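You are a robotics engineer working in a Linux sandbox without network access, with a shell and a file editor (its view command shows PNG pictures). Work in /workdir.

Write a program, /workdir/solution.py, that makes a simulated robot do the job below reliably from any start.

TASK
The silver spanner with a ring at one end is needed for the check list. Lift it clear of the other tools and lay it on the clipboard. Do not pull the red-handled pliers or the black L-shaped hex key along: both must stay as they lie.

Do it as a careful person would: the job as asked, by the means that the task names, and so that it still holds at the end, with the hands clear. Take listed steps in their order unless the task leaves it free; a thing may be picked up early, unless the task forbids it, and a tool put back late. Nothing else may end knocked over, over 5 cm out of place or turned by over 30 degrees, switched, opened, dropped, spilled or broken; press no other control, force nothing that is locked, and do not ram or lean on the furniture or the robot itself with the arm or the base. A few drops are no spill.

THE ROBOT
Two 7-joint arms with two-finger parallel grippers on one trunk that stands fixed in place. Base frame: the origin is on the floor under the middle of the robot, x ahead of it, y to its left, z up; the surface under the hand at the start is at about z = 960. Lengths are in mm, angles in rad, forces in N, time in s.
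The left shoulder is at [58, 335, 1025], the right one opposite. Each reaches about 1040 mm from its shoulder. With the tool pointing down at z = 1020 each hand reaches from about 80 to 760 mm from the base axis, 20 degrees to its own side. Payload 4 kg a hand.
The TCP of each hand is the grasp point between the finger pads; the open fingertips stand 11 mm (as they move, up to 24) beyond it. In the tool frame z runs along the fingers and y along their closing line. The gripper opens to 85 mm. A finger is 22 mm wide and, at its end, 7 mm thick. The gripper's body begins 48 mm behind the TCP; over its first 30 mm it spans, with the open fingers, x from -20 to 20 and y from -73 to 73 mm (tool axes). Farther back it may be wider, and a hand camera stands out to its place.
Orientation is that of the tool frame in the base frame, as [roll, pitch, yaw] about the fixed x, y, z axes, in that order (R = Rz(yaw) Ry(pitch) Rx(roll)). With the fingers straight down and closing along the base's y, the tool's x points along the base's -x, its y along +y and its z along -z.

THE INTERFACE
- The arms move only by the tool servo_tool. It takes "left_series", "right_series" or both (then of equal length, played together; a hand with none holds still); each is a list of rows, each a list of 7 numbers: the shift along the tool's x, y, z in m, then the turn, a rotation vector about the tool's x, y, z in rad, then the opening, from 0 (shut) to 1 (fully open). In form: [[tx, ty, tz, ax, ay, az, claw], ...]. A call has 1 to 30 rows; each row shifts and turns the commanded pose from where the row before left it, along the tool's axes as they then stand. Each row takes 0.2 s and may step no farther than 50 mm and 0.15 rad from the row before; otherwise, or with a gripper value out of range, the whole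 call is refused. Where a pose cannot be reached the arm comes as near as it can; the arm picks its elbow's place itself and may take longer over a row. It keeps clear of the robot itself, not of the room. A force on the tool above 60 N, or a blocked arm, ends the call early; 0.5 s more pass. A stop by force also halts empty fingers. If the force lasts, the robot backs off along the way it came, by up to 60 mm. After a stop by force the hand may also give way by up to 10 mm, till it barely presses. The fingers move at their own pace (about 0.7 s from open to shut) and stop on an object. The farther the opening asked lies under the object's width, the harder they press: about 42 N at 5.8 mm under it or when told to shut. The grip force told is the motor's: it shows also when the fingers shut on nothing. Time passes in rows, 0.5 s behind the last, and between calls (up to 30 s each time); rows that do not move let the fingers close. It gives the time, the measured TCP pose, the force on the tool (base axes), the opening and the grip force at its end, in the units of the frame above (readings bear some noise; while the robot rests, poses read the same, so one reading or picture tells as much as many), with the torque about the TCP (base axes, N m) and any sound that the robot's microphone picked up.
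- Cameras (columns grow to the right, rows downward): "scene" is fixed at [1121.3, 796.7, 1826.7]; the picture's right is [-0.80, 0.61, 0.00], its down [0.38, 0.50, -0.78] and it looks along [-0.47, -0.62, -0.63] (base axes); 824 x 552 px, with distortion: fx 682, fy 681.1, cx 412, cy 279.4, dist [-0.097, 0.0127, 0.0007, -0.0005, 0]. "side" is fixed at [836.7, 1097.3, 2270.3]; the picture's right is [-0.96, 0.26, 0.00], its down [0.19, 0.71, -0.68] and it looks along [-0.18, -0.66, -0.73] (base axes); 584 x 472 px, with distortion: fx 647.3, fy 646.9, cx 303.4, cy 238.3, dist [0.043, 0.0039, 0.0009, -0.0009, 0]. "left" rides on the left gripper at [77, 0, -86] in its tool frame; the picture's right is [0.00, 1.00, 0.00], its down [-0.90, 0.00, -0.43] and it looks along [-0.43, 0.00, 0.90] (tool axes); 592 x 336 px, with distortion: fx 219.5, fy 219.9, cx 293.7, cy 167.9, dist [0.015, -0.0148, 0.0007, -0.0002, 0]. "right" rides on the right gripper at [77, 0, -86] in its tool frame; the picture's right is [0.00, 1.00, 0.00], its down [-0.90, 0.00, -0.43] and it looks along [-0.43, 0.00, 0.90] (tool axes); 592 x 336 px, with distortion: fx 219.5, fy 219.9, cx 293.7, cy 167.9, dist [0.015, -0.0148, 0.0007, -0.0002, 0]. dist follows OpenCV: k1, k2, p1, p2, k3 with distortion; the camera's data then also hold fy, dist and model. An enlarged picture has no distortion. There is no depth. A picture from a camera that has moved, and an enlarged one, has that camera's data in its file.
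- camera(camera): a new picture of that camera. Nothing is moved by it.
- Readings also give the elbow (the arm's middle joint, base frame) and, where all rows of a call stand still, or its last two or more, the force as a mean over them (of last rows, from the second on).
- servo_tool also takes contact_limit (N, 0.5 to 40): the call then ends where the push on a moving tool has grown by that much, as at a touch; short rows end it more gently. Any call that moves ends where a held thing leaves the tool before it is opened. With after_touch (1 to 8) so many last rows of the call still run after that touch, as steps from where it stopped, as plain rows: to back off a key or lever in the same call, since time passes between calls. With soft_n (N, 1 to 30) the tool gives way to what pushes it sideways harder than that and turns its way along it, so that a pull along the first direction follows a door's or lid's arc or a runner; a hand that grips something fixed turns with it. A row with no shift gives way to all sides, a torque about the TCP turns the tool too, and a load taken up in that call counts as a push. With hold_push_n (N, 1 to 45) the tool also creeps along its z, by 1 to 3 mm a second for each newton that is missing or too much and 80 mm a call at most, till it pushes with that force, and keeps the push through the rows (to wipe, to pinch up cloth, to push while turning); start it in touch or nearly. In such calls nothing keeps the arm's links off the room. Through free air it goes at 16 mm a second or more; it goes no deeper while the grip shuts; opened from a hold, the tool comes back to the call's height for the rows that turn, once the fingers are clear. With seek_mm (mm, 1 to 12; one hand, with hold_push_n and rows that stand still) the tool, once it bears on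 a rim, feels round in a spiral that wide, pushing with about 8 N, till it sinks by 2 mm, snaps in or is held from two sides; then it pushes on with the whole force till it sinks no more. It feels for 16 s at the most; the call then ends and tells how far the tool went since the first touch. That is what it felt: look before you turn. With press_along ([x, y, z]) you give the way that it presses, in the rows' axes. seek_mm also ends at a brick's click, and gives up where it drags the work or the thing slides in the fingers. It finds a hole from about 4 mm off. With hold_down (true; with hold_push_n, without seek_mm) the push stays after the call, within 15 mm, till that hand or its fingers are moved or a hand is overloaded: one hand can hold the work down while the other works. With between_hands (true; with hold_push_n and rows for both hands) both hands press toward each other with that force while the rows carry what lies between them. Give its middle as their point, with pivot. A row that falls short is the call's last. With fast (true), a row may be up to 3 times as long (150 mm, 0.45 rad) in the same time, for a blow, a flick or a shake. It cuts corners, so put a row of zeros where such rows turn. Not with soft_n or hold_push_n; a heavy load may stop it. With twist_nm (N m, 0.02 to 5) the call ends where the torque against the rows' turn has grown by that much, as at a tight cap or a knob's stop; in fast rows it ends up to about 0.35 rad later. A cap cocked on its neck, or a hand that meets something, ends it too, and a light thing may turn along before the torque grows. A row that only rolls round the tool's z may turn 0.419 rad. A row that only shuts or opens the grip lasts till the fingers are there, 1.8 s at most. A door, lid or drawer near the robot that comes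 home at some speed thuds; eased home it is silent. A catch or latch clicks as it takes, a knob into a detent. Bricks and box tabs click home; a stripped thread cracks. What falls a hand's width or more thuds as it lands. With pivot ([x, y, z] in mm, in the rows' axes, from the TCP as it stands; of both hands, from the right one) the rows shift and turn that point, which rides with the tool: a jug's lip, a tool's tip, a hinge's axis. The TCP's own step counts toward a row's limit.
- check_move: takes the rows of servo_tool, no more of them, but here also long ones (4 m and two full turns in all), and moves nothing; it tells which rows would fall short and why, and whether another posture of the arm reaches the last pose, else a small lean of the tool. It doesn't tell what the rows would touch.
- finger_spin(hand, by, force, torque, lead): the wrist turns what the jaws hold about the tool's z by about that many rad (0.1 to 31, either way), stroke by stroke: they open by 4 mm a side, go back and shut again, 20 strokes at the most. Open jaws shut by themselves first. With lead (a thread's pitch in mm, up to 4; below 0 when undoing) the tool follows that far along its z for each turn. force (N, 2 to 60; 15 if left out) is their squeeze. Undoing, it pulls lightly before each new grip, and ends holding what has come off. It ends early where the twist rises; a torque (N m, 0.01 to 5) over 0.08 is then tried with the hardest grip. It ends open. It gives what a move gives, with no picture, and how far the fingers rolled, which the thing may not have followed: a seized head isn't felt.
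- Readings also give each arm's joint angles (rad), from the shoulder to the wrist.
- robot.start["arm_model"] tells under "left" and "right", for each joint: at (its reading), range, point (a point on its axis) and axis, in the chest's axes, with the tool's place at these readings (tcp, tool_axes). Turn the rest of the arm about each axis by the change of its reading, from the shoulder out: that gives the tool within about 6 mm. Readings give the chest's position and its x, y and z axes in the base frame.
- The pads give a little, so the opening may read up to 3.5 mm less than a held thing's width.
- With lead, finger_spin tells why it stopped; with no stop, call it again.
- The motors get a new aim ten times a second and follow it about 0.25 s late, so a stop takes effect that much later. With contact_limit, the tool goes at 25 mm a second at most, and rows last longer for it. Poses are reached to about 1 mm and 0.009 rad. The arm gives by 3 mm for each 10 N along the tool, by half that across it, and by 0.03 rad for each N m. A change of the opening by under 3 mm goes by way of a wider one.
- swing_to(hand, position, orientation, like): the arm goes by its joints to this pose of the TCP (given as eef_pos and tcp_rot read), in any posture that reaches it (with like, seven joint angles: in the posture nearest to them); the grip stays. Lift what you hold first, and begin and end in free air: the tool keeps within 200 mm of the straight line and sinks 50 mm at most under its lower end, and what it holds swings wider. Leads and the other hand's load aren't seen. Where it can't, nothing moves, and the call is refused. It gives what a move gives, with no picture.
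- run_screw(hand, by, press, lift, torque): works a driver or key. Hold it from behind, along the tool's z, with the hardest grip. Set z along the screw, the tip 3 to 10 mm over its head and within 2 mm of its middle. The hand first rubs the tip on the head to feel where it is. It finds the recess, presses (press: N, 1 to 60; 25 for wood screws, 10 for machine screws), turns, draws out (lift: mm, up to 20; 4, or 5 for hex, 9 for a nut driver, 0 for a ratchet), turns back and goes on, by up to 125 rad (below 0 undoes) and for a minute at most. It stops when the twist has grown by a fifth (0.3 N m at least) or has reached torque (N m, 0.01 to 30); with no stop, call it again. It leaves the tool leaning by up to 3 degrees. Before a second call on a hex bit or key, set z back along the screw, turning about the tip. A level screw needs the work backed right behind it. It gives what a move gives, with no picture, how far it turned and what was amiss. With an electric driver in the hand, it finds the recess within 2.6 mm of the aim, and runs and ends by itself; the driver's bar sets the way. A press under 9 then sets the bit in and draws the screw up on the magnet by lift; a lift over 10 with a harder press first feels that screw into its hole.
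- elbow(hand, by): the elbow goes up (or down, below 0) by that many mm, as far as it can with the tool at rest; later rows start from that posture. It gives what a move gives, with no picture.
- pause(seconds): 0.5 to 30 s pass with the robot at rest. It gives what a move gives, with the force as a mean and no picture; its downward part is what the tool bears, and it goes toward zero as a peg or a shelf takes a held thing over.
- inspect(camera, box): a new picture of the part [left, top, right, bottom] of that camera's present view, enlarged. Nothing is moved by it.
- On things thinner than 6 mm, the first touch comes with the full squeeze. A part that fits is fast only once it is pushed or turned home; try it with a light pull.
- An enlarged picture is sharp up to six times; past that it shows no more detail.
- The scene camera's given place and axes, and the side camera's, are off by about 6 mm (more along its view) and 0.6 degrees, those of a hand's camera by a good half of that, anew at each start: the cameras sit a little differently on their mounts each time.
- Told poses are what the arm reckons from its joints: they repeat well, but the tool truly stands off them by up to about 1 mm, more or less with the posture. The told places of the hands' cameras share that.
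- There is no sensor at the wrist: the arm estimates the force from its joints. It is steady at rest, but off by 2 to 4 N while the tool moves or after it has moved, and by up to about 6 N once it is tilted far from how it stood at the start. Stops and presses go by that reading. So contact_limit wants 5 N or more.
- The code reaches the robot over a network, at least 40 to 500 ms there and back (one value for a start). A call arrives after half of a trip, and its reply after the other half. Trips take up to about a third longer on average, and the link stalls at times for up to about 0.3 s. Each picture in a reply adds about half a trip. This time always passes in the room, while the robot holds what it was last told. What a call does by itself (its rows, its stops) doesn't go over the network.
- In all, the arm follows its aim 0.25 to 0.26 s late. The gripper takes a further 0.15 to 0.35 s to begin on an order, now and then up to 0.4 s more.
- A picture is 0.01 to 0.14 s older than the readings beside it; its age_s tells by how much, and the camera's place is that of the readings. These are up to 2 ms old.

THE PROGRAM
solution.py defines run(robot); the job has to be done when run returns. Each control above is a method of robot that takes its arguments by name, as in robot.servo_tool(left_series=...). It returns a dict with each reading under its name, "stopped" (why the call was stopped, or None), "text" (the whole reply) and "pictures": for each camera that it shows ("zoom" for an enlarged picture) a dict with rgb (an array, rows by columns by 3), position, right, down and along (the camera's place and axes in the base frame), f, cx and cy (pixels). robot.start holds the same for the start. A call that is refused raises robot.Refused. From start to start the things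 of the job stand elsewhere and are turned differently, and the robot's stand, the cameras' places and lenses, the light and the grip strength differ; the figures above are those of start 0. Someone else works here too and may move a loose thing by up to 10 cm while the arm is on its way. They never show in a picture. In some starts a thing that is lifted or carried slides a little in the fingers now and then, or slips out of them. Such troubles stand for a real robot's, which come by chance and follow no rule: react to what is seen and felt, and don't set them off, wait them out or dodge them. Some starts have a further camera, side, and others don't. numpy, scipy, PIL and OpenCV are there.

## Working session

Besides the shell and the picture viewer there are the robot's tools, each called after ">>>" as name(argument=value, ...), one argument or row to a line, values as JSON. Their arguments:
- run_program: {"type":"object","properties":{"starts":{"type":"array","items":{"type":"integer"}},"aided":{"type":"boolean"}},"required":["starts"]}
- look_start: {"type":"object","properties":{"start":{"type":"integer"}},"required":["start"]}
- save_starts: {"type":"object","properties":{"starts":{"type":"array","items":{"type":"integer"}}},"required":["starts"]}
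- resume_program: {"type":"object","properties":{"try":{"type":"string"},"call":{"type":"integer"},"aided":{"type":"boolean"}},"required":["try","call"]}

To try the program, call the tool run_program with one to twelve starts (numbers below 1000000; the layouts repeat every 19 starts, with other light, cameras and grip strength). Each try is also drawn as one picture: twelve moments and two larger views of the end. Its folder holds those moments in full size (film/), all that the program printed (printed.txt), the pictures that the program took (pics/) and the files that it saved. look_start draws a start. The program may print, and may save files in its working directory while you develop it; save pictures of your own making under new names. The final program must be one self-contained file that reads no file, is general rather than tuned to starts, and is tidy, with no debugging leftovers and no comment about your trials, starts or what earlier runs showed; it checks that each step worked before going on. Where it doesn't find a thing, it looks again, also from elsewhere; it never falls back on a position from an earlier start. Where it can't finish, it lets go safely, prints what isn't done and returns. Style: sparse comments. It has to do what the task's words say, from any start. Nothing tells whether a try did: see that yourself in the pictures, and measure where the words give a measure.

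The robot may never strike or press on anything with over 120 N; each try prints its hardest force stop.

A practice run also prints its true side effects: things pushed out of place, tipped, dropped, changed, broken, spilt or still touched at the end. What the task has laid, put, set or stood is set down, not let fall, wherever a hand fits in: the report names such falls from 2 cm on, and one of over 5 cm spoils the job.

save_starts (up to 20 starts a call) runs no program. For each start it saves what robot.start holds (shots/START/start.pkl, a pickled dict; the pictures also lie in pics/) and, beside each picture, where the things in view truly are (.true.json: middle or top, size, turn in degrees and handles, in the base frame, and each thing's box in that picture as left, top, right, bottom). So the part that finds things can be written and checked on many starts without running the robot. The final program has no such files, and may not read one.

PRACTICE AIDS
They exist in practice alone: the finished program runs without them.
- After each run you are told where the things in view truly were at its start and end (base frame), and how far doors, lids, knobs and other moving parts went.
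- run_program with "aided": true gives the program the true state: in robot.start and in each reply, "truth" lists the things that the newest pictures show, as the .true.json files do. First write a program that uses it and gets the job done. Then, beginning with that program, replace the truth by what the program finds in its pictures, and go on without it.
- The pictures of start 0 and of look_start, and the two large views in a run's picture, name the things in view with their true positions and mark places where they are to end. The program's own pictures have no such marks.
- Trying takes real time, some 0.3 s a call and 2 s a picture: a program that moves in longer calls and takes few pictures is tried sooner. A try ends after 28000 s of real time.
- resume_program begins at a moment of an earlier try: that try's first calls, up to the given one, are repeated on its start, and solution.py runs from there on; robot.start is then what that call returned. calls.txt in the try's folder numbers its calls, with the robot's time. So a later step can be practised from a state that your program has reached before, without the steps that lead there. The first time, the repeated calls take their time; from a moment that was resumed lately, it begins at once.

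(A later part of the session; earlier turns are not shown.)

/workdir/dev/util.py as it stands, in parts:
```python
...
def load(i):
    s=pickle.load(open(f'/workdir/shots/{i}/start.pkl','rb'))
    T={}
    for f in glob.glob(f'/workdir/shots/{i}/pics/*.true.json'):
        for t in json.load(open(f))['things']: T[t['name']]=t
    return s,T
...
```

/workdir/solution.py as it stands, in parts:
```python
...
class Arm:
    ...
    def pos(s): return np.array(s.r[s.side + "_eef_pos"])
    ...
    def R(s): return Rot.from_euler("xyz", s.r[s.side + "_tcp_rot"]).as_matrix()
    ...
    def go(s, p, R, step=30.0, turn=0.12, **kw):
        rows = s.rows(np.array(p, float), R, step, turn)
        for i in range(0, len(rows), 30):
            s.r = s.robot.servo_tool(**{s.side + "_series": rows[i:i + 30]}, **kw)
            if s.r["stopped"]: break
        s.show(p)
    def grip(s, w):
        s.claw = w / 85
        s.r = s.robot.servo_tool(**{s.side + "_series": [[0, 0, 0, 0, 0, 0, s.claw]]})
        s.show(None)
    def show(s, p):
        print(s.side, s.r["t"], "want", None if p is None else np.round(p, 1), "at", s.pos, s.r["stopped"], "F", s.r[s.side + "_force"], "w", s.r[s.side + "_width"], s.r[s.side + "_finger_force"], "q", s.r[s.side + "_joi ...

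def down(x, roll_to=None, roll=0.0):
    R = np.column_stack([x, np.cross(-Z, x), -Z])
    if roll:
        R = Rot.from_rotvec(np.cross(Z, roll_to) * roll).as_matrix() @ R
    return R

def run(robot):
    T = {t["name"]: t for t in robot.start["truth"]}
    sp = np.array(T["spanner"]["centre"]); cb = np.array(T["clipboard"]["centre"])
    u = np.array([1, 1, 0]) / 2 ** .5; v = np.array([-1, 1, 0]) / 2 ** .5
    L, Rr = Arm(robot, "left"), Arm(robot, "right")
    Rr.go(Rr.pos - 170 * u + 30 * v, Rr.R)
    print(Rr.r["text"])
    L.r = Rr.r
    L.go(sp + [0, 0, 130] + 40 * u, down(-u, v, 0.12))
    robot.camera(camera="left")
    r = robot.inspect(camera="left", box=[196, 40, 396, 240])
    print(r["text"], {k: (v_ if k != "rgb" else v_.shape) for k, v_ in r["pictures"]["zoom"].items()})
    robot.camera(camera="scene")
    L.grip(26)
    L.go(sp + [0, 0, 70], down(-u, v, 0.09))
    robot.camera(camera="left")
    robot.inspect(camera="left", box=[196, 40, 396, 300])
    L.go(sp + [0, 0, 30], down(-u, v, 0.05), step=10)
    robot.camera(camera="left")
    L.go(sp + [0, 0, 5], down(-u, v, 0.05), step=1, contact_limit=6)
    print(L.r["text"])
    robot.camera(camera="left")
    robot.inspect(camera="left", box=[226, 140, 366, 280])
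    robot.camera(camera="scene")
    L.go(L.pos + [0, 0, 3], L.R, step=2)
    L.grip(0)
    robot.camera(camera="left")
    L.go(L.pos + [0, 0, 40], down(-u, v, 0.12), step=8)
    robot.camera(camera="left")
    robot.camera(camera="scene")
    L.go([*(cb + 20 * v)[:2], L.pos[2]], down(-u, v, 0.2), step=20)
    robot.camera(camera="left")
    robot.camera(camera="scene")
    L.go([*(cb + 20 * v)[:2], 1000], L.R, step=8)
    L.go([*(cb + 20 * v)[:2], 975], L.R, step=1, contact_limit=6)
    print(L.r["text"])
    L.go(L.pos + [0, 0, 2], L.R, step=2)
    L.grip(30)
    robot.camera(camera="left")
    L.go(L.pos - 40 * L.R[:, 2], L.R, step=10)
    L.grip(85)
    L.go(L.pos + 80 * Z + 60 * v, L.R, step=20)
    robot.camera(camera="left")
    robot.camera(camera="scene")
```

```bash
cd /workdir/runs/002_start0; ls . pics film; cut -c1-330 printed.txt | head -75; cat calls.txt | cut -c1-150
```

```text
.:
calls.txt
film
film.png
pics
printed.txt
solution.py

film:
00_0s.png
01_5s.png
02_6s.png
03_13s.png
04_17s.png
05_23s.png
06_24s.png
07_28s.png
08_35s.png
09_40s.png
10_45s.png
11_45s.png

pics:
000_left.json
000_left.png
000_right.json
000_right.png
000_scene.json
000_scene.png
000_side.json
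000_side.png
003_left.json
003_left.png
004_zoom.json
004_zoom.png
006_scene.json
006_scene.png
009_left.json
009_left.png
010_zoom.json
010_zoom.png
013_left.json
013_left.png
015_left.json
015_left.png
016_zoom.json
016_zoom.png
017_scene.json
017_scene.png
020_left.json
020_left.png
023_left.json
023_left.png
024_scene.json
024_scene.png
026_left.json
026_left.png
027_scene.json
027_scene.png
033_left.json
033_left.png
038_left.json
038_left.png
039_scene.json
039_scene.png
right 1.9 want [ 229.4 -161.8 1140.3] at [ 229.2 -162.1 1140.6] None F [-1.4, 0.1, 1.4] w 85.2 0.0 q [0.67, -0.182, -0.082, 1.714, -0.014, 1.606, 2.389] el [3.1, -382.0, 1439.1] []
t: 1.9
left_eef_pos: [401.8, 223.4, 1141.2]
left_tcp_rot: [-3.141, 0.0, -3.14]
left_force: [-0.5, 0.4, 0.5]
left_moment: [-0.04, -0.12, 0.0]
left_width: 85.2
left_finger_force: 0.0
left_joint angles: [-0.37, 0.169, -0.812, 1.424, 0.122, 1.6, 2.71]
left_elbow: [119.0, 361.0, 1440.1]
right_eef_pos: [229.2, -162.1, 1140.6]
right_tcp_rot: [3.14, 0.004, 3.142]
right_force: [-1.4, 0.1, 1.4]
right_moment: [0.04, -0.16, -0.01]
right_width: 85.2
right_finger_force: 0.0
right_joint angles: [0.67, -0.182, -0.082, 1.714, -0.014, 1.606, 2.389]
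right_elbow: [3.1, -382.0, 1439.1]
right joints allow a turn about the tool's z of: [6.283, -0.698]
chest position: [0.1, 0.0, 1024.9]
chest axes: [[1.0, 0.0, 0.0], [0.0, 1.0, 0.0], [0.0, 0.0, 1.0]]
left 4.4 want [ 501.3   50.3 1098. ] at [ 500.8   50.2 1097.9] None F [-0.9, 0.6, 0.3] w 85.2 0.0 q [0.194, 0.492, -0.637, 1.145, 0.281, 1.47, 1.59] el [253.0, 299.0, 1398.0] []
1.68 times; it has an f, cx and cy of its own {'position': array([ 438.3,    3.6, 1183.2]), 'right': array([-0.7021,  0.7018, -0.1205]), 'down': array([0.6018, 0.6752, 0.4264]), 'along': array([ 0.3807,  0.2269, -0.8965]), 'f': 368.6, 'cx': 292.0, 'cy': 213.9, 'age_s': 0.016, 'rgb': (335, 592, 3)}
left 8.2 want None at [ 500.7   50.  1097.9] None F [-1.4, 0.2, -0.5] w 26.0 0.0 q [0.194, 0.492, -0.637, 1.145, 0.281, 1.47, 1.59] el [253.0, 299.0, 1398.0] []
left 9.7 want [ 473.   22. 1038.] at [ 472.9   22.1 1038.1] None F [-0.8, -0.5, -0.3] w 26.0 0.1 q [0.267, 0.515, -0.625, 1.302, 0.309, 1.33, 1.478] el [258.1, 283.0, 1392.9] []
left 12.7 want [473.  22. 998.] at [474.   22.2 998. ] None F [-0.3, 1.6, 2.0] w 25.6 0.0 q [0.274, 0.564, -0.613, 1.354, 0.326, 1.267, 1.471] el [274.9, 276.1, 1382.0] []
left 15.5 want [473.  22. 973.] at [474.2  21.9 998. ] stopped in row 6 (left hand): the force on the tool changed by as much as was asked; the commanded pose now lies on the row's line, as far along as the tool got F [-0.9, 0.2, 0.2] w 25.6 0.0 q [0.274, 0.56, -0.611, 1.361, 0.33, 1.258, 1.466] el [274.0, 276.1, 1383.1] []
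t: 15.5
left_eef_pos: [474.2, 21.9, 998.0]
left_tcp_rot: [-3.081, 0.002, -2.361]
left_force: [-0.9, 0.2, 0.2]
left_moment: [0.04, -0.17, 0.06]
left_width: 25.6
left_finger_force: 0.0
left_joint angles: [0.274, 0.56, -0.611, 1.361, 0.33, 1.258, 1.466]
left_elbow: [274.0, 276.1, 1383.1]
right_eef_pos: [229.3, -161.7, 1140.2]
right_tcp_rot: [-3.14, 0.0, 3.141]
right_force: [-2.5, 0.6, -0.2]
right_moment: [-0.19, -0.4, 0.05]
right_width: 85.2
right_finger_force: 0.0
right_joint angles: [0.67, -0.178, -0.082, 1.712, -0.014, 1.607, 2.389]
right_elbow: [5.0, -381.1, 1439.0]
left joints allow a turn about the tool's z of: [2.094, -5.585]
chest position: [0.1, 0.0, 1024.9]
chest axes: [[1.0, 0.0, 0.0], [0.0, 1.0, 0.0], [0.0, 0.0, 1.0]]
stopped in row 6 (left hand): the force on the tool changed by as much as was asked; the commanded pose now lies on the row's line, as far along as the tool got
left 18.6 want [ 474.2   21.9 1001. ] at [ 473.6   21.8 1001.1] None F [0.6, 1.0, -0.1] w 26.0 0.1 q [0.278, 0.564, -0.611, 1.344, 0.326, 1.279, 1.468] el [275.0, 275.1, 1381.9] []
left 20.1 want None at [ 473.7   21.9 1001.1] None F [0.6, 0.8, -0.1] w 0.0 33.9 q [0.278, 0.564, -0.611, 1.344, 0.328, 1.279, 1.468] el [275.0, 275.1, 1381.9] []
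left 22.6 want [ 473.7   21.9 1041.1] at [ 473.7   22.4 1041.2] None F [-0.3, 0.3, -0.2] w 0.0 33.8 q [0.246, 0.492, -0.632, 1.332, 0.3, 1.29, 1.482] el [251.2, 289.0, 1397.1] []
left 27.0 want [ 660.9  168.1 1041.2] at [ 660.5  167.6 1039.1] None F [-0.6, -0.1, -0.2] w 0.0 34.1 q [-0.045, 0.724, -0.6, 0.946, 0.309, 1.381, 1.93] el [335.8, 348.9, 1341.9] []
left 30.0 want [ 660.9  168.1 1000. ] at [ 660.9  169.3 1000. ] None F [0.1, 0.0, -0.6] w 0.0 33.8 q [-0.063, 0.738, -0.595, 1.052, 0.319, 1.267, 1.92] el [340.1, 353.9, 1337.9] []
left 34.9 want [660.9 168.1 975. ] at [661.  169.1 987.7] stopped in row 20 (left hand): the force on the tool changed by as much as was asked; the commanded pose now lies on the row's line, as far along as the tool got F [-1.4, 0.9, 1.0] w 0.0 33.6 q [-0.066, 0.747, -0.592, 1.08, 0.323, 1.234, 1.916] el [342.1, 355.0, 1335.9] [
t: 34.9
left_eef_pos: [661.0, 169.1, 987.7]
left_tcp_rot: [-2.945, -0.003, -2.355]
left_force: [-1.4, 0.9, 1.0]
left_moment: [0.07, -0.22, 0.16]
left_width: 0.0
left_finger_force: 33.6
left_joint angles: [-0.066, 0.747, -0.592, 1.08, 0.323, 1.234, 1.916]
left_elbow: [342.1, 355.0, 1335.9]
right_eef_pos: [229.3, -161.7, 1140.3]
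right_tcp_rot: [-3.14, 0.0, 3.141]
right_force: [-2.0, -1.0, -0.5]
right_moment: [0.14, -0.34, 0.04]
right_width: 85.2
right_finger_force: 0.0
right_joint angles: [0.67, -0.178, -0.082, 1.712, -0.014, 1.607, 2.389]
right_elbow: [5.0, -381.1, 1439.0]
left joints allow a turn about the tool's z of: [1.396, -5.585]
chest position: [0.1, 0.0, 1024.9]
chest axes: [[1.0, 0.0, 0.0], [0.0, 1.0, 0.0], [0.0, 0.0, 1.0]]
stopped in row 20 (left hand): the force on the tool changed by as much as was asked; the commanded pose now lies on the row's line, as far along as the tool got
1 1.9 s servo_tool
2 4.4 s servo_tool
3 4.8 s camera
4 5.4 s inspect
5 5.9 s camera
6 8.2 s servo_tool
7 9.7 s servo_tool
8 10.1 s camera
9 10.6 s inspect
10 12.7 s servo_tool
11 13.1 s camera
12 15.5 s servo_tool
13 16.0 s camera
14 16.6 s inspect
15 17.1 s camera
16 18.6 s servo_tool
17 20.1 s servo_tool
18 20.5 s camera
19 22.6 s servo_tool
20 23.0 s camera
21 23.5 s camera
22 27.0 s servo_tool
23 27.4 s camera
24 27.9 s camera
25 30.0 s servo_tool
26 34.9 s servo_tool
27 36.0 s servo_tool
28 37.7 s servo_tool
29 38.0 s camera
30 39.9 s servo_tool
31 41.8 s servo_tool
32 43.7 s servo_tool
33 44.1 s camera
34 44.7 s camera
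```

View /workdir/runs/002_start0/film.png

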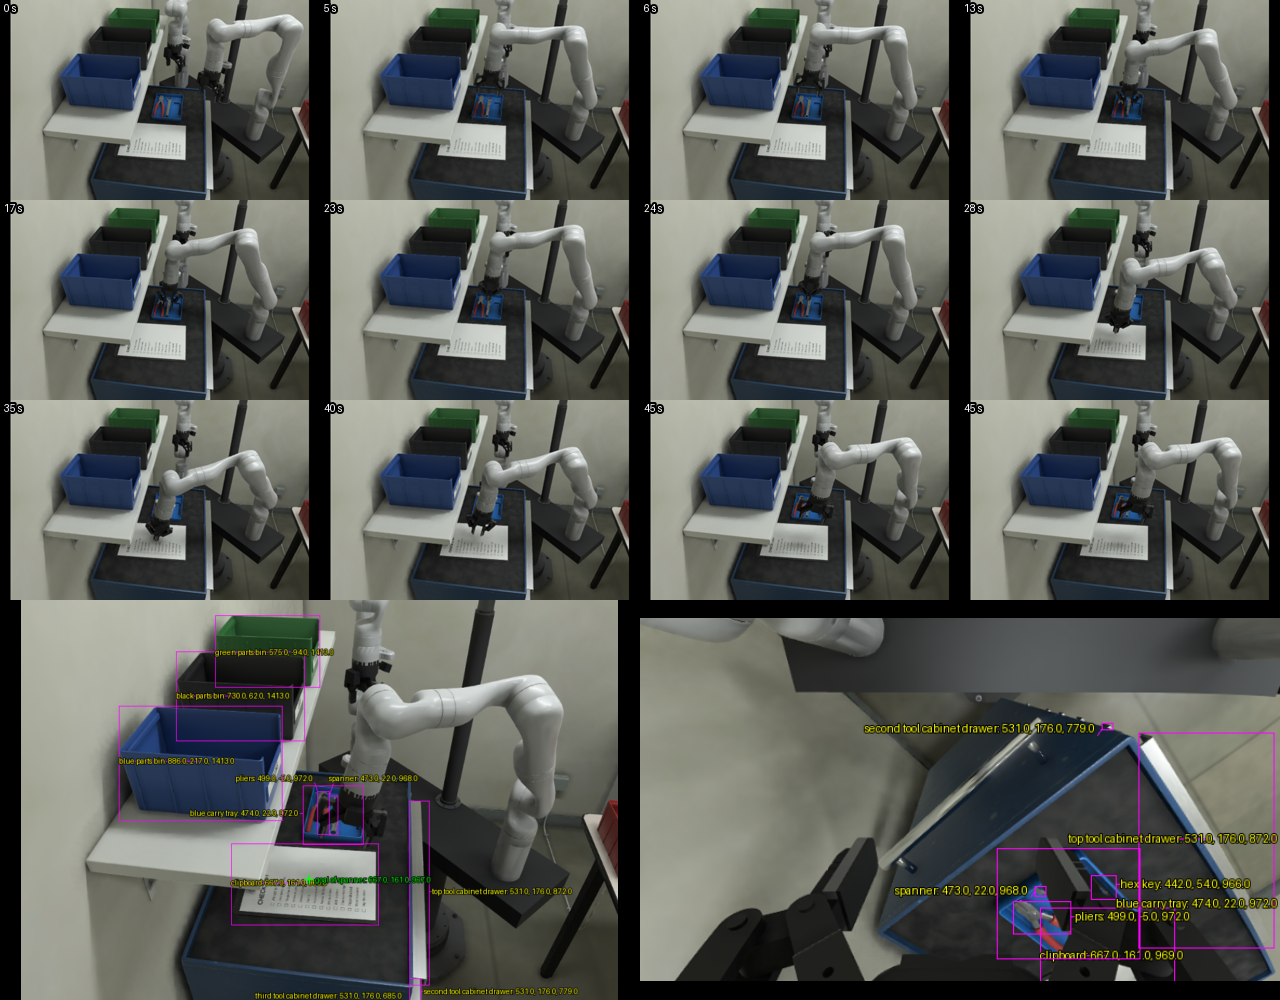

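```bash
cd /workdir/dev; cat > mont.py <<'EOF'
import sys
from PIL import Image, ImageDraw
out,nc,sc=sys.argv[1],int(sys.argv[2]),float(sys.argv[3]); fs=sys.argv[4:]
ims=[Image.open(f).convert('RGB') for f in fs]
w=int(max(i.width for i in ims)*sc); h=int(max(i.height for i in ims)*sc)
M=Image.new('RGB',(w*nc,h*((len(ims)+nc-1)//nc)))
for k,(f,i) in enumerate(zip(fs,ims)):
    i=i.resize((int(i.width*sc),int(i.height*sc)),Image.LANCZOS); ImageDraw.Draw(i).text((3,3),'/'.join(f.split('/')[-3::2]),fill=(255,255,0))
    M.paste(i,((k%nc)*w,(k//nc)*h))
M.save(out)
EOF
cd ../runs/002_start0/pics; python3 /workdir/dev/mont.py /tmp/m.png 3 1 003_left.png 004_zoom.png 009_left.png 010_zoom.png 013_left.png 016_zoom.png 020_left.png 026_left.png 033_left.png
```

```text
(no output)
```

View /tmp/m.png

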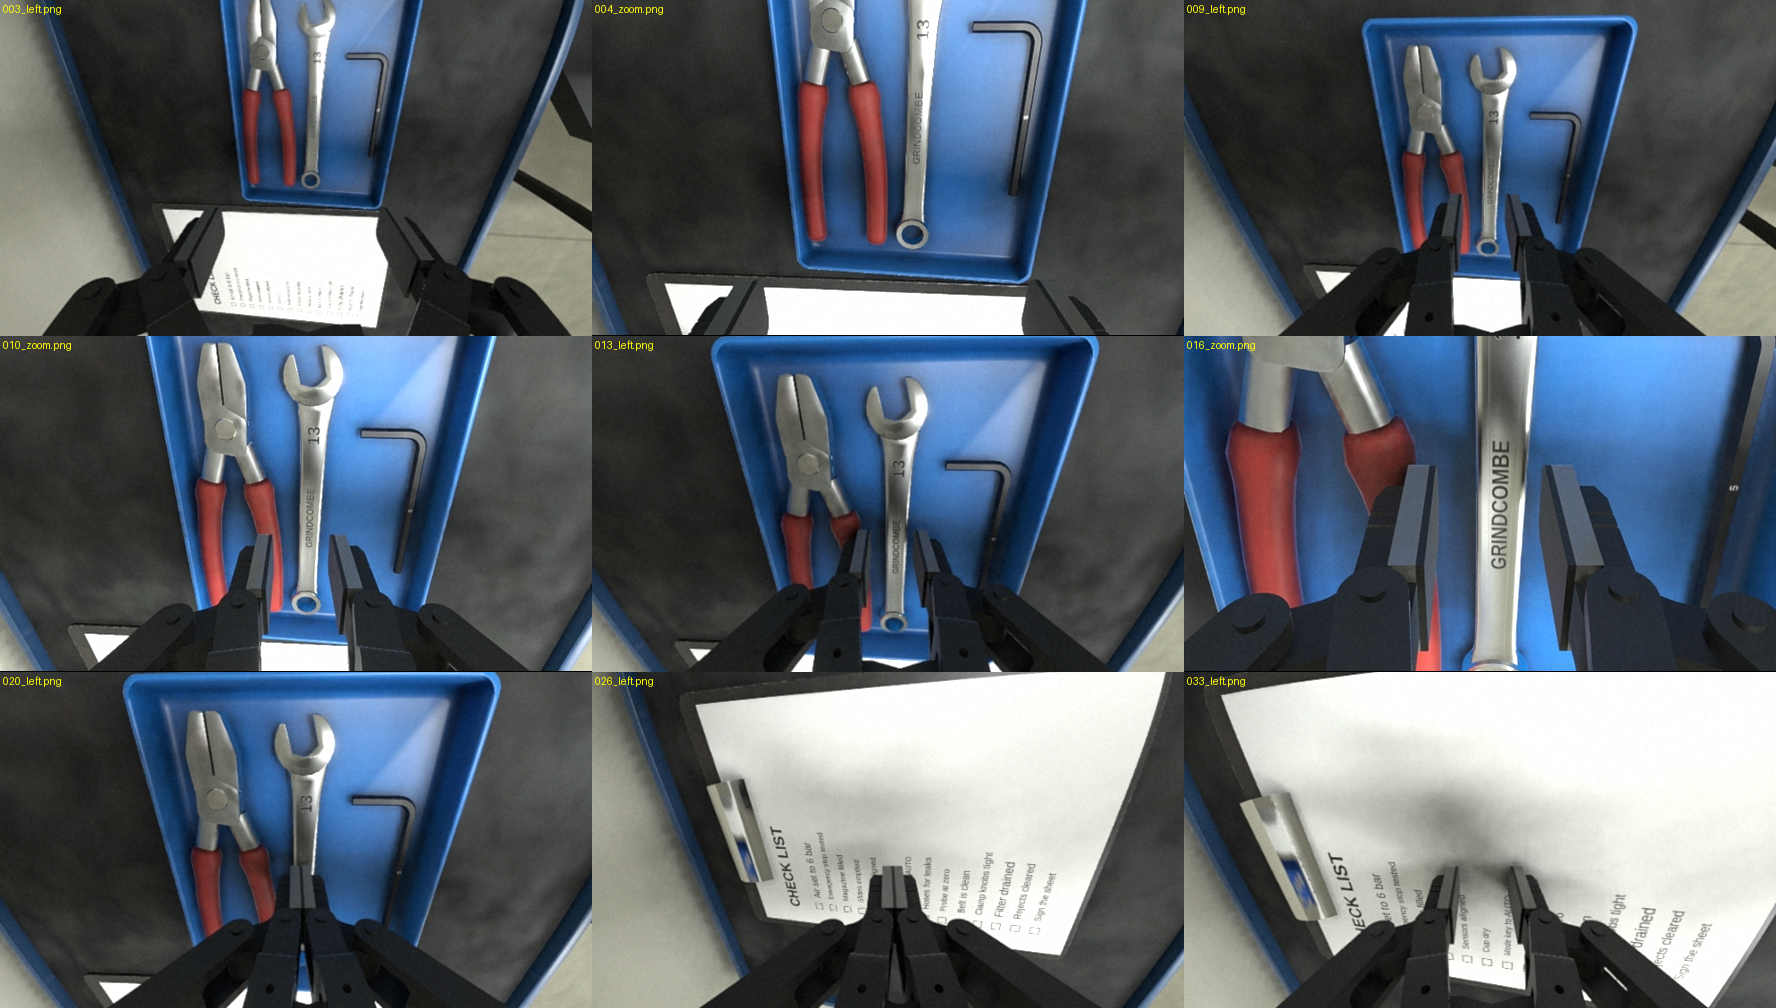

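```bash
cd /workdir; python3 - <<'EOF'
s=open('solution.py').read()
s=s[:s.index('def run(robot)')]
s=s.replace('''print(s.side, s.r["t"], "want", None if p is None else np.round(p, 1), "at", s.pos, s.r["stopped"], "F", s.r[s.side + "_force"], "w", s.r[s.side + "_width"], s.r[s.side + "_finger_force"], "q", s.r[s.side + "_joint angles"], "el", s.r[s.side + "_elbow"], list(s.r.get("pictures", {})))''',
'''print(s.side, s.r["t"], "at", s.pos, s.r[s.side + "_tcp_rot"], (s.r["stopped"] or "")[:18], "F", s.r[s.side + "_force"], "w", s.r[s.side + "_width"])''')
s+='''
def run(robot):
    T = {t["name"]: t for t in robot.start["truth"]}
    sp = np.array(T["spanner"]["centre"]); cb = np.array(T["clipboard"]["centre"])
    u = np.array([1, 1, 0]) / 2 ** .5; v = np.array([-1, 1, 0]) / 2 ** .5
    L, Rr = Arm(robot, "left"), Arm(robot, "right")
    Rr.go(Rr.pos - 170 * u + 30 * v, Rr.R)
    L.r = Rr.r
    R0 = down(-u)
    L.go(cb + [0, 0, 70] + 20 * v + 30 * u, R0)
    for w in (85, 40, 20, 0):
        L.grip(w)
        robot.camera(camera="left")
        robot.inspect(camera="left", box=[196, 170, 396, 283] if w < 50 else [146, 150, 446, 320])
    L.go(cb + [0, 0, 30] + 20 * v + 30 * u, R0, step=10)
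    L.go(cb + [0, 0, 10] + 20 * v + 30 * u, R0, step=1, contact_limit=6)
    L.go(cb + [0, 0, 70] + 20 * v + 30 * u, R0)
    L.grip(85)
    Rl = Rot.from_rotvec(np.cross(Z, u) * 0.44).as_matrix() @ R0
    L.go(sp + [0, 0, 100] + 30 * u, Rl)
    robot.camera(camera="left")
    robot.inspect(camera="left", box=[146, 60, 446, 280])
    for box in ([246, 60, 346, 140], [246, 130, 346, 210], [246, 200, 346, 280]):
        robot.inspect(camera="left", box=box)
    L.grip(18)
    g = sp - 22 * u
    L.go(g + [0, 0, 60], R0)
    robot.camera(camera="left")
    L.go(g + [0, 0, 40], R0, step=5)
    robot.camera(camera="left")
    L.grip(22)
    L.go(g + [0, 0, 12], R0, step=1, contact_limit=6)
    robot.camera(camera="left")
    L.go(L.pos + [0, 0, 1], L.R)
    L.grip(0)
    robot.camera(camera="left")
    L.go(L.pos + [0, 0, 36], L.R, step=8)
    robot.camera(camera="left")
    p = robot.start["pictures"]["scene"]
    d = L.pos - p["position"]; z = d @ p["along"]; c = np.array([p["cx"] + p["f"] * (d @ p["right"]) / z, p["cy"] + p["f"] * (d @ p["down"]) / z])
    robot.inspect(camera="scene", box=[int(c[0] - 70), int(c[1] - 50), int(c[0] + 70), int(c[1] + 50)])
    robot.camera(camera="scene")
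    robot.camera(camera="right")
    L.go([*(cb - 22 * u)[:2], L.pos[2]], R0, step=20)
    robot.camera(camera="left")
    robot.camera(camera="scene")
    L.go([*(cb - 22 * u)[:2], 998], L.R, step=8)
    L.go([*(cb - 22 * u)[:2], 975], L.R, step=1, contact_limit=6)
    L.go(L.pos + [0, 0, 1], L.R, step=2)
    L.grip(22)
    robot.camera(camera="left")
    L.go(L.pos - 40 * L.R[:, 2], L.R, step=10)
    L.grip(85)
    L.go(L.pos + 40 * Z, L.R, step=20)
    robot.camera(camera="left")
    robot.camera(camera="scene")
'''
open('solution.py','w').write(s)
EOF
```

```text
(no output)
```

>>> run_program(
  starts=[3],
  aided=true,
)

```text
start 3: the program ran to its end; ended at 103 s after 62 calls; force stops 0; side effects: none; picture: runs/003_start3/film.png
truly, at the start (base frame, mm): spanner middle [411.0, 84.0, 968.0], turned -135.0 degrees; clipboard middle [665.0, 254.0, 969.0], turned 135.0 degrees; pliers middle [436.0, 57.0, 972.0], turned -135.0 degrees; hex key middle [379.0, 116.0, 966.0], turned -135.0 degrees; blue carry tray middle [411.0, 84.0, 972.0], turned -135.0 degrees; green parts bin middle [575.0, -94.0, 1413.0], turned -135.0 degrees; top tool cabinet drawer middle [531.0, 176.0, 872.0], slid to 0.0 (shut 0.0, open 375.0); blue barrel cap middle [734.0, 25.0, 1369.0], turned 135.0 degrees; black parts bin middle [730.0, 62.0, 1413.0], turned -135.0 degrees; second tool cabinet drawer middle [531.0, 176.0, 779.0], slid to 0.0 (shut 0.0, open 375.0)
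truly, at the end (base frame, mm): spanner middle [411.0, 84.0, 968.0], turned -135.0 degrees; clipboard middle [623.0, 245.0, 969.0], turned 136.0 degrees; pliers middle [436.0, 57.0, 972.0], turned -135.0 degrees; hex key middle [379.0, 116.0, 966.0], turned -135.0 degrees; top tool cabinet drawer middle [531.0, 176.0, 872.0], slid to 0.0 (shut 0.0, open 375.0); blue carry tray middle [411.0, 84.0, 972.0], turned -135.0 degrees; second tool cabinet drawer middle [531.0, 176.0, 779.0], slid to 0.0 (shut 0.0, open 375.0); third tool cabinet drawer middle [531.0, 176.0, 685.0], slid to 0.0 (shut 0.0, open 375.0); green parts bin middle [575.0, -94.0, 1413.0], turned -135.0 degrees; fourth tool cabinet drawer middle [531.0, 176.0, 592.0], slid to 0.0 (shut 0.0, open 375.0); blue barrel cap middle [734.0, 25.0, 1369.0], turned 135.0 degrees; black parts bin middle [730.0, 62.0, 1413.0], turned -135.0 degrees
truly, parts that move: top tool cabinet drawer slides from 0 (shut) to 375 (open) mm: 0 at the start, 0 to 0 on the way, 0 at the end; second tool cabinet drawer slides from 0 (shut) to 375 (open) mm: 0 at the start, 0 to 0 on the way, 0 at the end; third tool cabinet drawer slides from 0 (shut) to 375 (open) mm: 0 at the start, 0 to 0 on the way, 0 at the end; fourth tool cabinet drawer slides from 0 (shut) to 375 (open) mm: 0 at the start, 0 to 0 on the way, 0 at the end
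right 1.9 at [ 234.  -114.6 1177.6] [3.14, 0.003, 3.141]  F [0.6, -0.3, -0.9] w 85.1
left 4.6 at [ 580.9  288.  1078.6] [-3.136, -0.002, -2.594]  F [-0.9, -0.6, 1.9] w 85.1
left 5.5 at [ 580.7  287.9 1079.1] [-3.136, 0.0, -2.594]  F [-1.0, -0.4, 1.4] w 85.1
left 7.7 at [ 580.7  287.9 1079.1] [-3.136, 0.0, -2.594]  F [-0.6, -0.3, 1.6] w 40.5
left 9.5 at [ 580.7  287.9 1079.1] [-3.136, 0.0, -2.594]  F [-0.4, -0.6, 1.7] w 20.3
left 11.6 at [ 580.7  287.9 1079.1] [-3.136, 0.0, -2.594]  F [-0.4, -0.7, 1.1] w 0.0
left 13.1 at [ 583.1  288.4 1076.1] [-3.136, 0.009, -2.585]  F [-0.7, -0.7, 0.8] w 0.0
left 44.4 at [632.  302.9 988.6] [-3.073, 0.066, -2.496] stopped in row 12  F [-0.5, 0.3, 3.5] w 0.0
left 46.0 at [631.  303.8 988.5] [-3.075, 0.066, -2.496]  F [-0.4, 0.4, 3.7] w 0.0
left 47.9 at [630.6 303.9 987.9] [-3.073, 0.065, -2.492]  F [-0.8, 0.3, 0.7] w 85.1
left 48.8 at [615.6 291.5 992.7] [-3.071, 0.04, -2.492]  F [-0.6, 0.1, 0.5] w 85.1
left 52.3 at [615.7 292.  992.4] [-3.073, 0.038, -2.492]  F [-0.6, 0.7, 1.2] w 18.1
left 53.6 at [574.2 251.7 998.4] [-3.084, 0.029, -2.469]  F [0.6, 0.2, 0.7] w 18.1
left 58.0 at [529.5 214.8 999.4] [-3.091, 0.03, -2.459]  F [2.5, 2.0, 4.3] w 18.1
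left 59.7 at [528.3 214.2 999. ] [-3.091, 0.03, -2.459]  F [1.1, 2.0, 3.8] w 22.0
left 65.1 at [513.4 201.7 998.8] [-3.084, 0.032, -2.457] stopped in row 23  F [1.1, 0.9, 2.0] w 22.0
left 66.3 at [ 513.5  201.9 1000. ] [-3.086, 0.032, -2.457]  F [1.3, 1.0, 1.1] w 22.0
left 67.5 at [ 513.5  201.9 1000.1] [-3.084, 0.032, -2.457]  F [1.1, 0.9, 1.1] w 0.0
left 69.1 at [ 512.1  203.5 1014. ] [-3.084, 0.031, -2.468]  F [0.1, 0.4, 0.8] w 0.0
left 71.3 at [ 515.7  205.  1012.7] [-3.084, 0.03, -2.468]  F [-0.5, 0.1, 1.1] w 0.0
left 73.0 at [ 523.2  208.9 1011.7] [-3.084, 0.03, -2.466]  F [0.0, 0.8, 1.3] w 0.0
left 94.5 at [590.8 235.7 989.4] [-3.058, 0.054, -2.517]  F [-1.0, 0.9, 1.6] w 0.0
left 95.6 at [591.  237.1 989.2] [-3.058, 0.054, -2.517]  F [-0.1, 0.8, 1.4] w 0.0
left 97.1 at [591.1 236.9 989.7] [-3.058, 0.054, -2.517]  F [0.0, 0.8, 0.8] w 22.0
left 99.2 at [588.5 237.5 999.3] [-3.058, 0.054, -2.517]  F [0.7, -0.2, 1.2] w 22.0
left 101.1 at [588.8 237.9 999.1] [-3.049, 0.056, -2.516]  F [-0.1, 0.7, 1.1] w 84.7
left 102.0 at [ 587.4  238.5 1011.2] [-3.049, 0.054, -2.517]  F [-0.2, 0.7, 0.4] w 84.7
```

View /workdir/runs/003_start3/film.png

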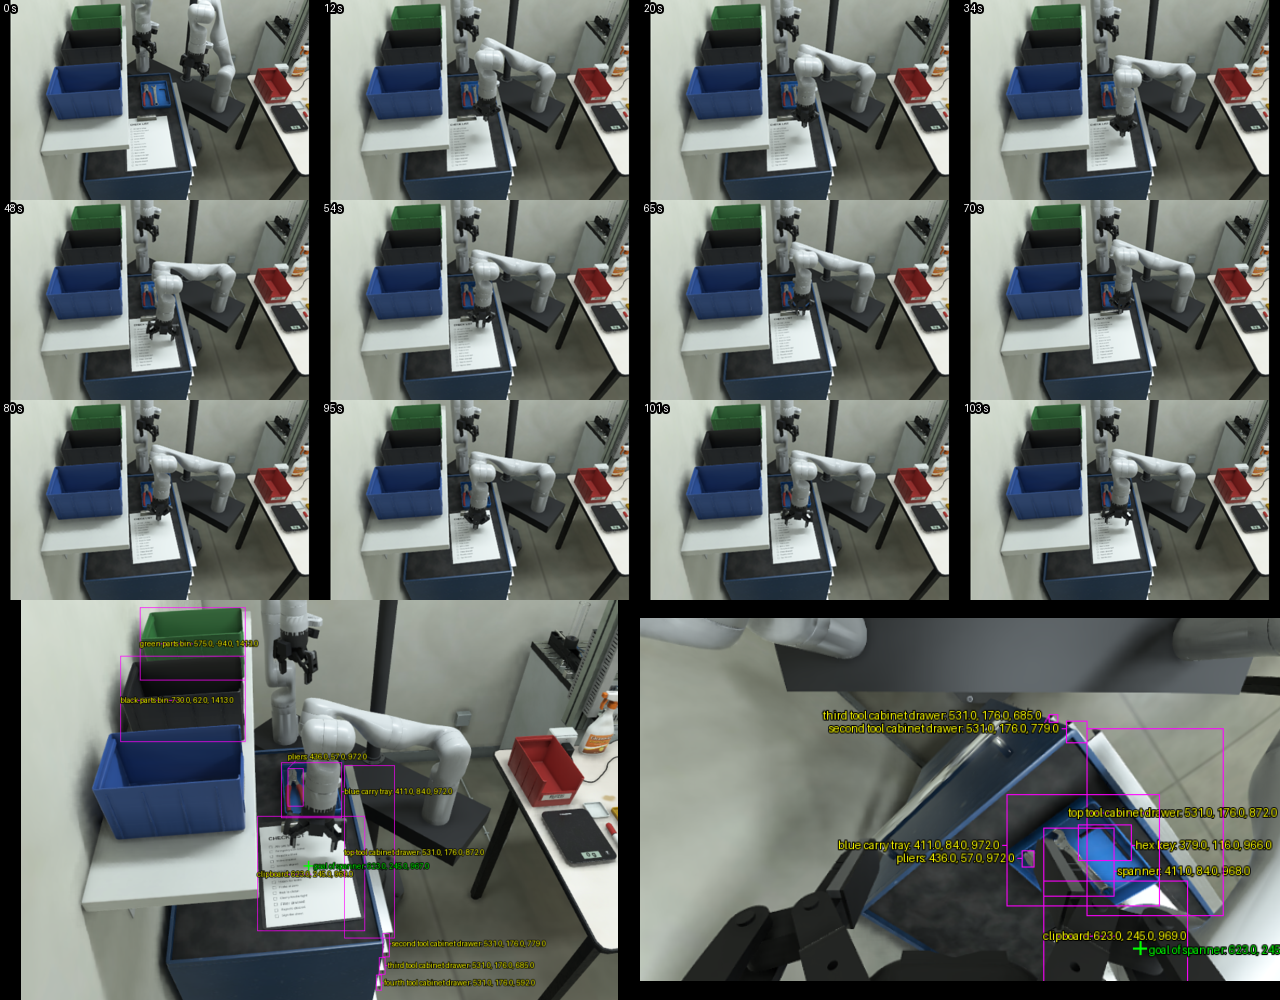

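```bash
cd /workdir; head -20 runs/003_start3/calls.txt | tr '\n' ';'; python3 - <<'EOF'
s=open('solution.py').read()
s=s[:s.index('def run(robot)')]
s+='''
def run(robot):
    T = {t["name"]: t for t in robot.start["truth"]}
    sp = np.array(T["spanner"]["centre"]); cb = np.array(T["clipboard"]["centre"])
    u = np.array([1, 1, 0]) / 2 ** .5; v = np.array([-1, 1, 0]) / 2 ** .5
    L, Rr = Arm(robot, "left"), Arm(robot, "right")
    Rr.go(Rr.pos - 170 * u + 30 * v, Rr.R)
    L.r = Rr.r
    R0 = down(-u)
    rows = L.rows(cb + [0, 0, 70] + 20 * v + 30 * u, R0)
    print(len(rows), np.round(rows[0], 4))
    print(robot.check_move(left_series=rows))
    L.go(cb + [0, 0, 70] + 20 * v + 30 * u, R0)
    print(L.r)
'''
open('solution.py','w').write(s)
EOF
```

```text
1 1.9 s servo_tool;2 4.6 s servo_tool;3 5.5 s servo_tool;4 5.7 s camera;5 6.1 s inspect;6 7.7 s servo_tool;7 7.9 s camera;8 8.2 s inspect;9 9.5 s servo_tool;10 9.7 s camera;11 10.0 s inspect;12 11.6 s servo_tool;13 11.8 s camera;14 12.1 s inspect;15 13.1 s servo_tool;16 19.8 s servo_tool;17 26.6 s servo_tool;18 33.7 s servo_tool;19 41.1 s servo_tool;20 44.4 s servo_tool;
```

>>> run_program(
  starts=[3],
  aided=true,
)

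```text
start 3: the program ran to its end; ended at 5 s after 3 calls; force stops 0; side effects: none; picture: runs/004_start3/film.png
truly, at the start (base frame, mm): spanner middle [411.0, 84.0, 968.0], turned -135.0 degrees; clipboard middle [665.0, 254.0, 969.0], turned 135.0 degrees; pliers middle [436.0, 57.0, 972.0], turned -135.0 degrees; hex key middle [379.0, 116.0, 966.0], turned -135.0 degrees; blue carry tray middle [411.0, 84.0, 972.0], turned -135.0 degrees; green parts bin middle [575.0, -94.0, 1413.0], turned -135.0 degrees; top tool cabinet drawer middle [531.0, 176.0, 872.0], slid to 0.0 (shut 0.0, open 375.0); blue barrel cap middle [734.0, 25.0, 1369.0], turned 135.0 degrees; black parts bin middle [730.0, 62.0, 1413.0], turned -135.0 degrees; second tool cabinet drawer middle [531.0, 176.0, 779.0], slid to 0.0 (shut 0.0, open 375.0)
truly, at the end (base frame, mm): spanner middle [411.0, 84.0, 968.0], turned -135.0 degrees; clipboard middle [665.0, 254.0, 969.0], turned 135.0 degrees; pliers middle [436.0, 57.0, 972.0], turned -135.0 degrees; hex key middle [379.0, 116.0, 966.0], turned -135.0 degrees; top tool cabinet drawer middle [531.0, 176.0, 872.0], slid to 0.0 (shut 0.0, open 375.0); blue carry tray middle [411.0, 84.0, 972.0], turned -135.0 degrees; second tool cabinet drawer middle [531.0, 176.0, 779.0], slid to 0.0 (shut 0.0, open 375.0); green parts bin middle [575.0, -94.0, 1413.0], turned -135.0 degrees; third tool cabinet drawer middle [531.0, 176.0, 685.0], slid to 0.0 (shut 0.0, open 375.0); black parts bin middle [730.0, 62.0, 1413.0], turned -135.0 degrees; blue barrel cap middle [734.0, 25.0, 1369.0], turned 135.0 degrees; blue parts bin middle [886.0, 217.0, 1413.0], turned -135.0 degrees
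truly, parts that move: top tool cabinet drawer slides from 0 (shut) to 375 (open) mm: 0 at the start, 0 to 0 on the way, 0 at the end; second tool cabinet drawer slides from 0 (shut) to 375 (open) mm: 0 at the start, 0 to 0 on the way, 0 at the end; third tool cabinet drawer slides from 0 (shut) to 375 (open) mm: 0 at the start, 0 to 0 on the way, 0 at the end
.1], 'right_moment': [-0.16, 0.11, 0.02], 'right_width': 85.1, 'right_finger_force': 0.1, 'right_joint angles': [0.815, -0.08, -0.063, 1.513, -0.005, 1.709, 2.264], 'right_elbow': [40.0, -359.1, 1444.0], "left joints allow a turn about the tool's z of": [6.283, 0.0], 'chest position': [-0.1, -0.0, 1024.7], 'chest axes': [[1.0, 0.0, 0.0], [0.0, 1.0, 0.0], [0.0, 0.0, 1.0]], 'truth': [{'name': 'spanner', 'centre': [411.0, 84.0, 968.0], 'size': [174.0, 30.0, 9.0], 'yaw': -135.0, 'tilt': 1, 'foot_top_z': [962.0, 973.0], 'handles': [[410.0, 84.0, 968.0]]}, {'name': 'clipboard', 'centre': [665.0, 254.0, 969.0], 'size': [228.0, 320.0, 18.0], 'yaw': 135.0, 'tilt': 0, 'foot_top_z': [960.0, 978.0]}, {'name': 'pliers', 'centre': [436.0, 57.0, 972.0], 'size': [173.0, 40.0, 16.0], 'yaw': -135.0, 'tilt': 1, 'foot_top_z': [962.0, 981.0], 'handles': [[470.0, 81.0, 971.0]]}, {'name': 'hex key', 'centre': [379.0, 116.0, 966.0], 'size': [95.0, 36.0, 5.0], 'yaw': -135.0, 'tilt': 0, 'foot_top_z': [964.0, 969.0], 'handles': [[375.0, 133.0, 966.0]]}, {'name': 'top tool cabinet drawer', 'centre': [531.0, 176.0, 872.0], 'handles': [[416.0, 291.0, 912.0]], 'moves': 'slides', 'axis': [-0.71, 0.71, 0.0], 'now': 0.0, 'shut_open': [0.0, 375.0]}, {'name': 'blue carry tray', 'centre': [411.0, 84.0, 972.0], 'size': [200.0, 150.0, 25.0], 'yaw': -135.0, 'tilt': 0, 'foot_top_z': [960.0, 985.0]}, {'name': 'second tool cabinet drawer', 'centre': [531.0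, 176.0, 779.0], 'handles': [[416.0, 291.0, 819.0]], 'moves': 'slides', 'axis': [-0.71, 0.71, 0.0], 'now': 0.0, 'shut_open': [0.0, 375.0]}, {'name': 'green parts bin', 'centre': [575.0, -94.0, 1413.0], 'size': [128.0, 200.0, 106.0], 'yaw': -135.0, 'tilt': 0, 'foot_top_z': [1360.0, 1466.0], 'handles': [[506.0, -25.0, 1415.0]]}, {'name': 'third tool cabinet drawer', 'centre': [531.0, 176.0, 685.0], 'handles': [[416.0, 291.0, 725.0]], 'moves': 'slides', 'axis': [-0.71, 0.71, 0.0], 'now': 0.0, 'shut_open': [0.0, 375.0]}, {'name': 'black parts bin', 'centre': [730.0, 62.0, 1413.0], 'size': [128.0, 200.0, 106.0], 'yaw': -135.0, 'tilt': 0, 'foot_top_z': [1360.0, 1466.0], 'handles': [[662.0, 130.0, 1415.0]]}, {'name': 'blue barrel cap', 'centre': [734.0, 25.0, 1369.0], 'size': [39.0, 39.0, 11.0], 'yaw': 135.0, 'tilt': 0, 'foot_top_z': [1363.0, 1374.0]}, {'name': 'blue parts bin', 'centre': [886.0, 217.0, 1413.0], 'size': [128.0, 200.0, 106.0], 'yaw': -135.0, 'tilt': 0, 'foot_top_z': [1360.0, 1466.0], 'handles': [[817.0, 286.0, 1415.0]]}], 'pictures': {}}
```

```bash
cd /workdir; cut -c1-1500 runs/004_start3/printed.txt; cd dev; python3 -c "
from util import *
for i in range(19):
    s,T=load(i); print(i,s['left_joint angles'],s['left_elbow'],s['right_joint angles'],s['right_elbow'])
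"
```

```text
right 1.9 at [ 234.  -114.6 1177.6] [3.14, 0.003, 3.141]  F [0.6, -0.3, -0.9] w 85.1
12 [-2.56e-02  8.00e-04  1.16e-02 -0.00e+00  2.00e-04 -6.56e-02  1.00e+00]
{'stopped': None, 'text': 'left hand would fall short: row 9, 10, 11, 12 (row 9: joint 6, 7 at its end (1 is at the shoulder); short by 16.0 mm and 0.035 rad; another posture of the arm reaches the last pose)', 'left hand would fall short': 'row 9, 10, 11, 12 (row 9: joint 6, 7 at its end (1 is at the shoulder); short by 16.0 mm and 0.035 rad; another posture of the arm reaches the last pose)', 'truth': [{'name': 'spanner', 'centre': [411.0, 84.0, 968.0], 'size': [174.0, 30.0, 9.0], 'yaw': -135.0, 'tilt': 1, 'foot_top_z': [962.0, 973.0], 'handles': [[410.0, 84.0, 968.0]]}, {'name': 'clipboard', 'centre': [665.0, 254.0, 969.0], 'size': [228.0, 320.0, 18.0], 'yaw': 135.0, 'tilt': 0, 'foot_top_z': [960.0, 978.0]}, {'name': 'pliers', 'centre': [436.0, 57.0, 972.0], 'size': [173.0, 40.0, 16.0], 'yaw': -135.0, 'tilt': 1, 'foot_top_z': [962.0, 981.0], 'handles': [[470.0, 81.0, 971.0]]}, {'name': 'hex key', 'centre': [379.0, 116.0, 966.0], 'size': [95.0, 36.0, 5.0], 'yaw': -135.0, 'tilt': 0, 'foot_top_z': [964.0, 969.0], 'handles': [[375.0, 133.0, 966.0]]}, {'name': 'blue carry tray', 'centre': [411.0, 84.0, 972.0], 'size': [200.0, 150.0, 25.0], 'yaw': -135.0, 'tilt': 0, 'foot_top_z': [960.0, 985.0]}, {'name': 'top tool cabinet drawer', 'centre': [531.0, 176.0, 872.0], 'handles': [[416.0, 291.0, 912.0]], 'moves': 'slides', 'axis': [-0.71, 0.71, 0.0], 'now': 0.0, 'shut_open': [0.0, 375.0]}, {'name': 'green parts bin', 'centre': [575.0, -94.0, 1413.0], 'size': [128.0, 200.0, 106.0], 'y
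left 4.8 at [ 581.   287.6 1078.9] [-3.141, 0.003, -2.592]  F [-1.1, -0.4, 1.5] w 85.1
{'stopped': None, 'text': "t: 4.8\nleft_eef_pos: [581.0, 287.6, 1078.9]\nleft_tcp_rot: [-3.141, 0.003, -2.592]\nleft_force: [-1.1, -0.4, 1.5]\nleft_moment: [0.11, -0.12, -0.05]\nleft_width: 85.1\nleft_finger_force: 0.0\nleft_joint angles: [-2.553, -0.997, -1.307, 1.038, -1.157, 2.049, -3.061]\nleft_elbow: [351.1, 124.1, 1247.9]\nleft hand out of reach, approached as far as the arm can: row 9 (row 9: joint 6, 7 at its end (1 is at the shoulder); short by 16.0 mm and 0.035 rad)\nright_eef_pos: [234.2, -114.7, 1177.9]\nright_tcp_rot: [3.141, 0.0, 3.141]\nright_force: [0.4, 0.4, -0.1]\nright_moment: [-0.16, 0.11, 0.02]\nright_width: 85.1\nright_finger_force: 0.1\nright_joint angles: [0.815, -0.08, -0.063, 1.513, -0.005, 1.709, 2.264]\nright_elbow: [40.0, -359.1, 1444.0]\nleft joints allow a turn about the tool's z of: [6.283, 0.0]\nchest position: [-0.1, -0.0, 1024.7]\nchest axes: [[1.0, 0.0, 0.0], [0.0, 1.0, 0.0], [0.0, 0.0, 1.0]]", 't': 4.8, 'left_eef_pos': [581.0, 287.6, 1078.9], 'left_tcp_rot': [-3.141, 0.003, -2.592], 'left_force': [-1.1, -0.4, 1.5], 'left_moment': [0.11, -0.12, -0.05], 'left_width': 85.1, 'left_finger_force': 0.0, 'left_joint angles': [-2.553, -0.997, -1.307, 1.038, -1.157, 2.049, -3.061], 'left_elbow': [351.1, 124.1, 1247.9], 'left hand out of reach, approached as far as the arm can': 'row 9 (row 9: joint 6, 7 at its end (1 is at the shoulder); short by 16.0 mm and 0.035 rad)', 'right_eef_pos': [234.2, -114.7, 1177.9], 'right_tcp_rot': [3.141, 0.0, 3.141],
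0 [-0.37, 0.169, -0.812, 1.424, 0.122, 1.6, 2.71] [119.0, 361.0, 1440.1] [0.679, 0.232, -0.038, 1.29, 0.01, 1.621, 2.424] [138.8, -273.9, 1433.9]
1 [0.159, 0.023, -0.026, 1.349, 0.002, 1.768, 2.957] [69.8, 334.1, 1444.9] [0.679, 0.243, -0.051, 1.274, 0.012, 1.625, 2.414] [141.9, -270.9, 1433.1]
2 [0.012, 0.045, -0.201, 1.299, 0.009, 1.799, 2.934] [77.9, 335.1, 1445.1] [0.682, 0.201, 0.0, 1.328, 0.0, 1.613, 2.459] [129.1, -281.1, 1437.1]
3 [-1.759, -0.387, -1.278, 1.419, -0.384, 1.82, -2.737] [81.1, 166.0, 1412.1] [0.787, 0.333, 0.012, 1.028, -0.003, 1.778, 2.365] [161.0, -235.9, 1422.0]
4 [0.789, 0.23, 0.11, 1.293, -0.024, 1.621, 2.461] [131.9, 265.1, 1434.0] [0.651, -0.016, 0.178, 1.253, 0.003, 1.904, 2.67] [59.0, -338.1, 1446.1]
5 [1.503, -0.37, 0.929, 1.381, 0.319, 1.97, 2.662] [58.2, 477.1, 1418.9] [0.223, -0.003, -0.005, 1.597, 0.002, 1.55, 2.911] [59.0, -336.1, 1446.0]
6 [-0.051, 0.126, -0.41, 1.431, 0.051, 1.595, 2.787] [110.0, 338.0, 1442.8] [0.714, 0.265, -0.017, 1.14, 0.003, 1.735, 2.41] [147.2, -262.1, 1430.8]
7 [0.4, -0.03, 0.262, 1.4, 0.007, 1.772, 3.004] [52.1, 339.0, 1444.9] [0.667, 0.22, -0.04, 1.304, 0.009, 1.618, 2.436] [135.0, -277.0, 1435.2]
8 [1.176, -0.206, 0.592, 1.319, 0.126, 1.995, 2.592] [34.1, 409.0, 1437.0] [0.761, 0.304, -0.007, 1.192, 0.003, 1.646, 2.375] [155.2, -246.9, 1426.1]
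9 [1.428, -0.162, 0.808, 1.307, 0.126, 1.944, 2.562] [57.9, 394.0, 1441.0] [0.724, 0.25, 0.002, 1.265, -0.002, 1.627, 2.419] [141.1, -264.9, 1433.2]
10 [2.25, -0.534, 1.302, 1.515, 0.525, 1.754, 2.255] [199.0, 486.0, 1390.0] [0.695, 0.213, 0.016, 1.175, -0.003, 1.754, 2.461] [132.1, -277.0, 1436.2]
11 [-0.321, 0.159, -0.745, 1.424, 0.108, 1.6, 2.726] [117.1, 356.1, 1441.0] [0.583, 0.175, -0.096, 1.361, 0.017, 1.607, 2.464] [122.9, -295.1, 1439.1]
12 [-0.19, 0.099, 0.372, 1.456, -0.035, 1.593, -2.585] [102.1, 344.0, 1442.9] [0.787, 0.346, -0.019, 1.129, 0.005, 1.665, 2.335] [164.2, -233.1, 1420.9]
13 [0.068, 0.012, -0.112, 1.428, 0.002, 1.702, 2.962] [64.9, 335.0, 1446.0] [0.634, 0.208, -0.056, 1.159, 0.012, 1.775, 2.456] [132.8, -283.1, 1437.0]
14 [-0.129, 0.113, -0.471, 1.347, 0.052, 1.695, 2.806] [102.9, 341.9, 1443.0] [0.581, 0.18, -0.103, 1.354, 0.017, 1.607, 2.459] [125.1, -294.0, 1439.0]
15 [-0.136, 0.082, -0.422, 1.311, 0.033, 1.754, 2.866] [91.1, 340.2, 1444.0] [1.906, -0.504, 1.492, 2.011, 0.539, 1.223, 2.519] [136.0, -513.0, 1395.8]
16 [0.016, 0.009, -0.162, 1.47, 0.002, 1.663, 2.964] [62.0, 335.0, 1446.1] [0.747, 0.278, 0.002, 1.225, 0.0, 1.639, 2.396] [148.0, -256.0, 1428.9]
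17 [0.976, 0.297, 1.674, 1.511, -0.297, 1.656, -2.464] [143.1, 229.9, 1425.0] [0.871, 0.449, 0.086, 0.705, -0.044, 1.99, 2.335] [182.0, -193.9, 1403.9]
18 [2.039, -0.386, 1.342, 1.557, 0.377, 1.67, 2.468] [138.0, 461.0, 1416.9] [0.668, 0.22, -0.04, 1.304, 0.009, 1.618, 2.435] [135.0, -277.1, 1435.0]
```

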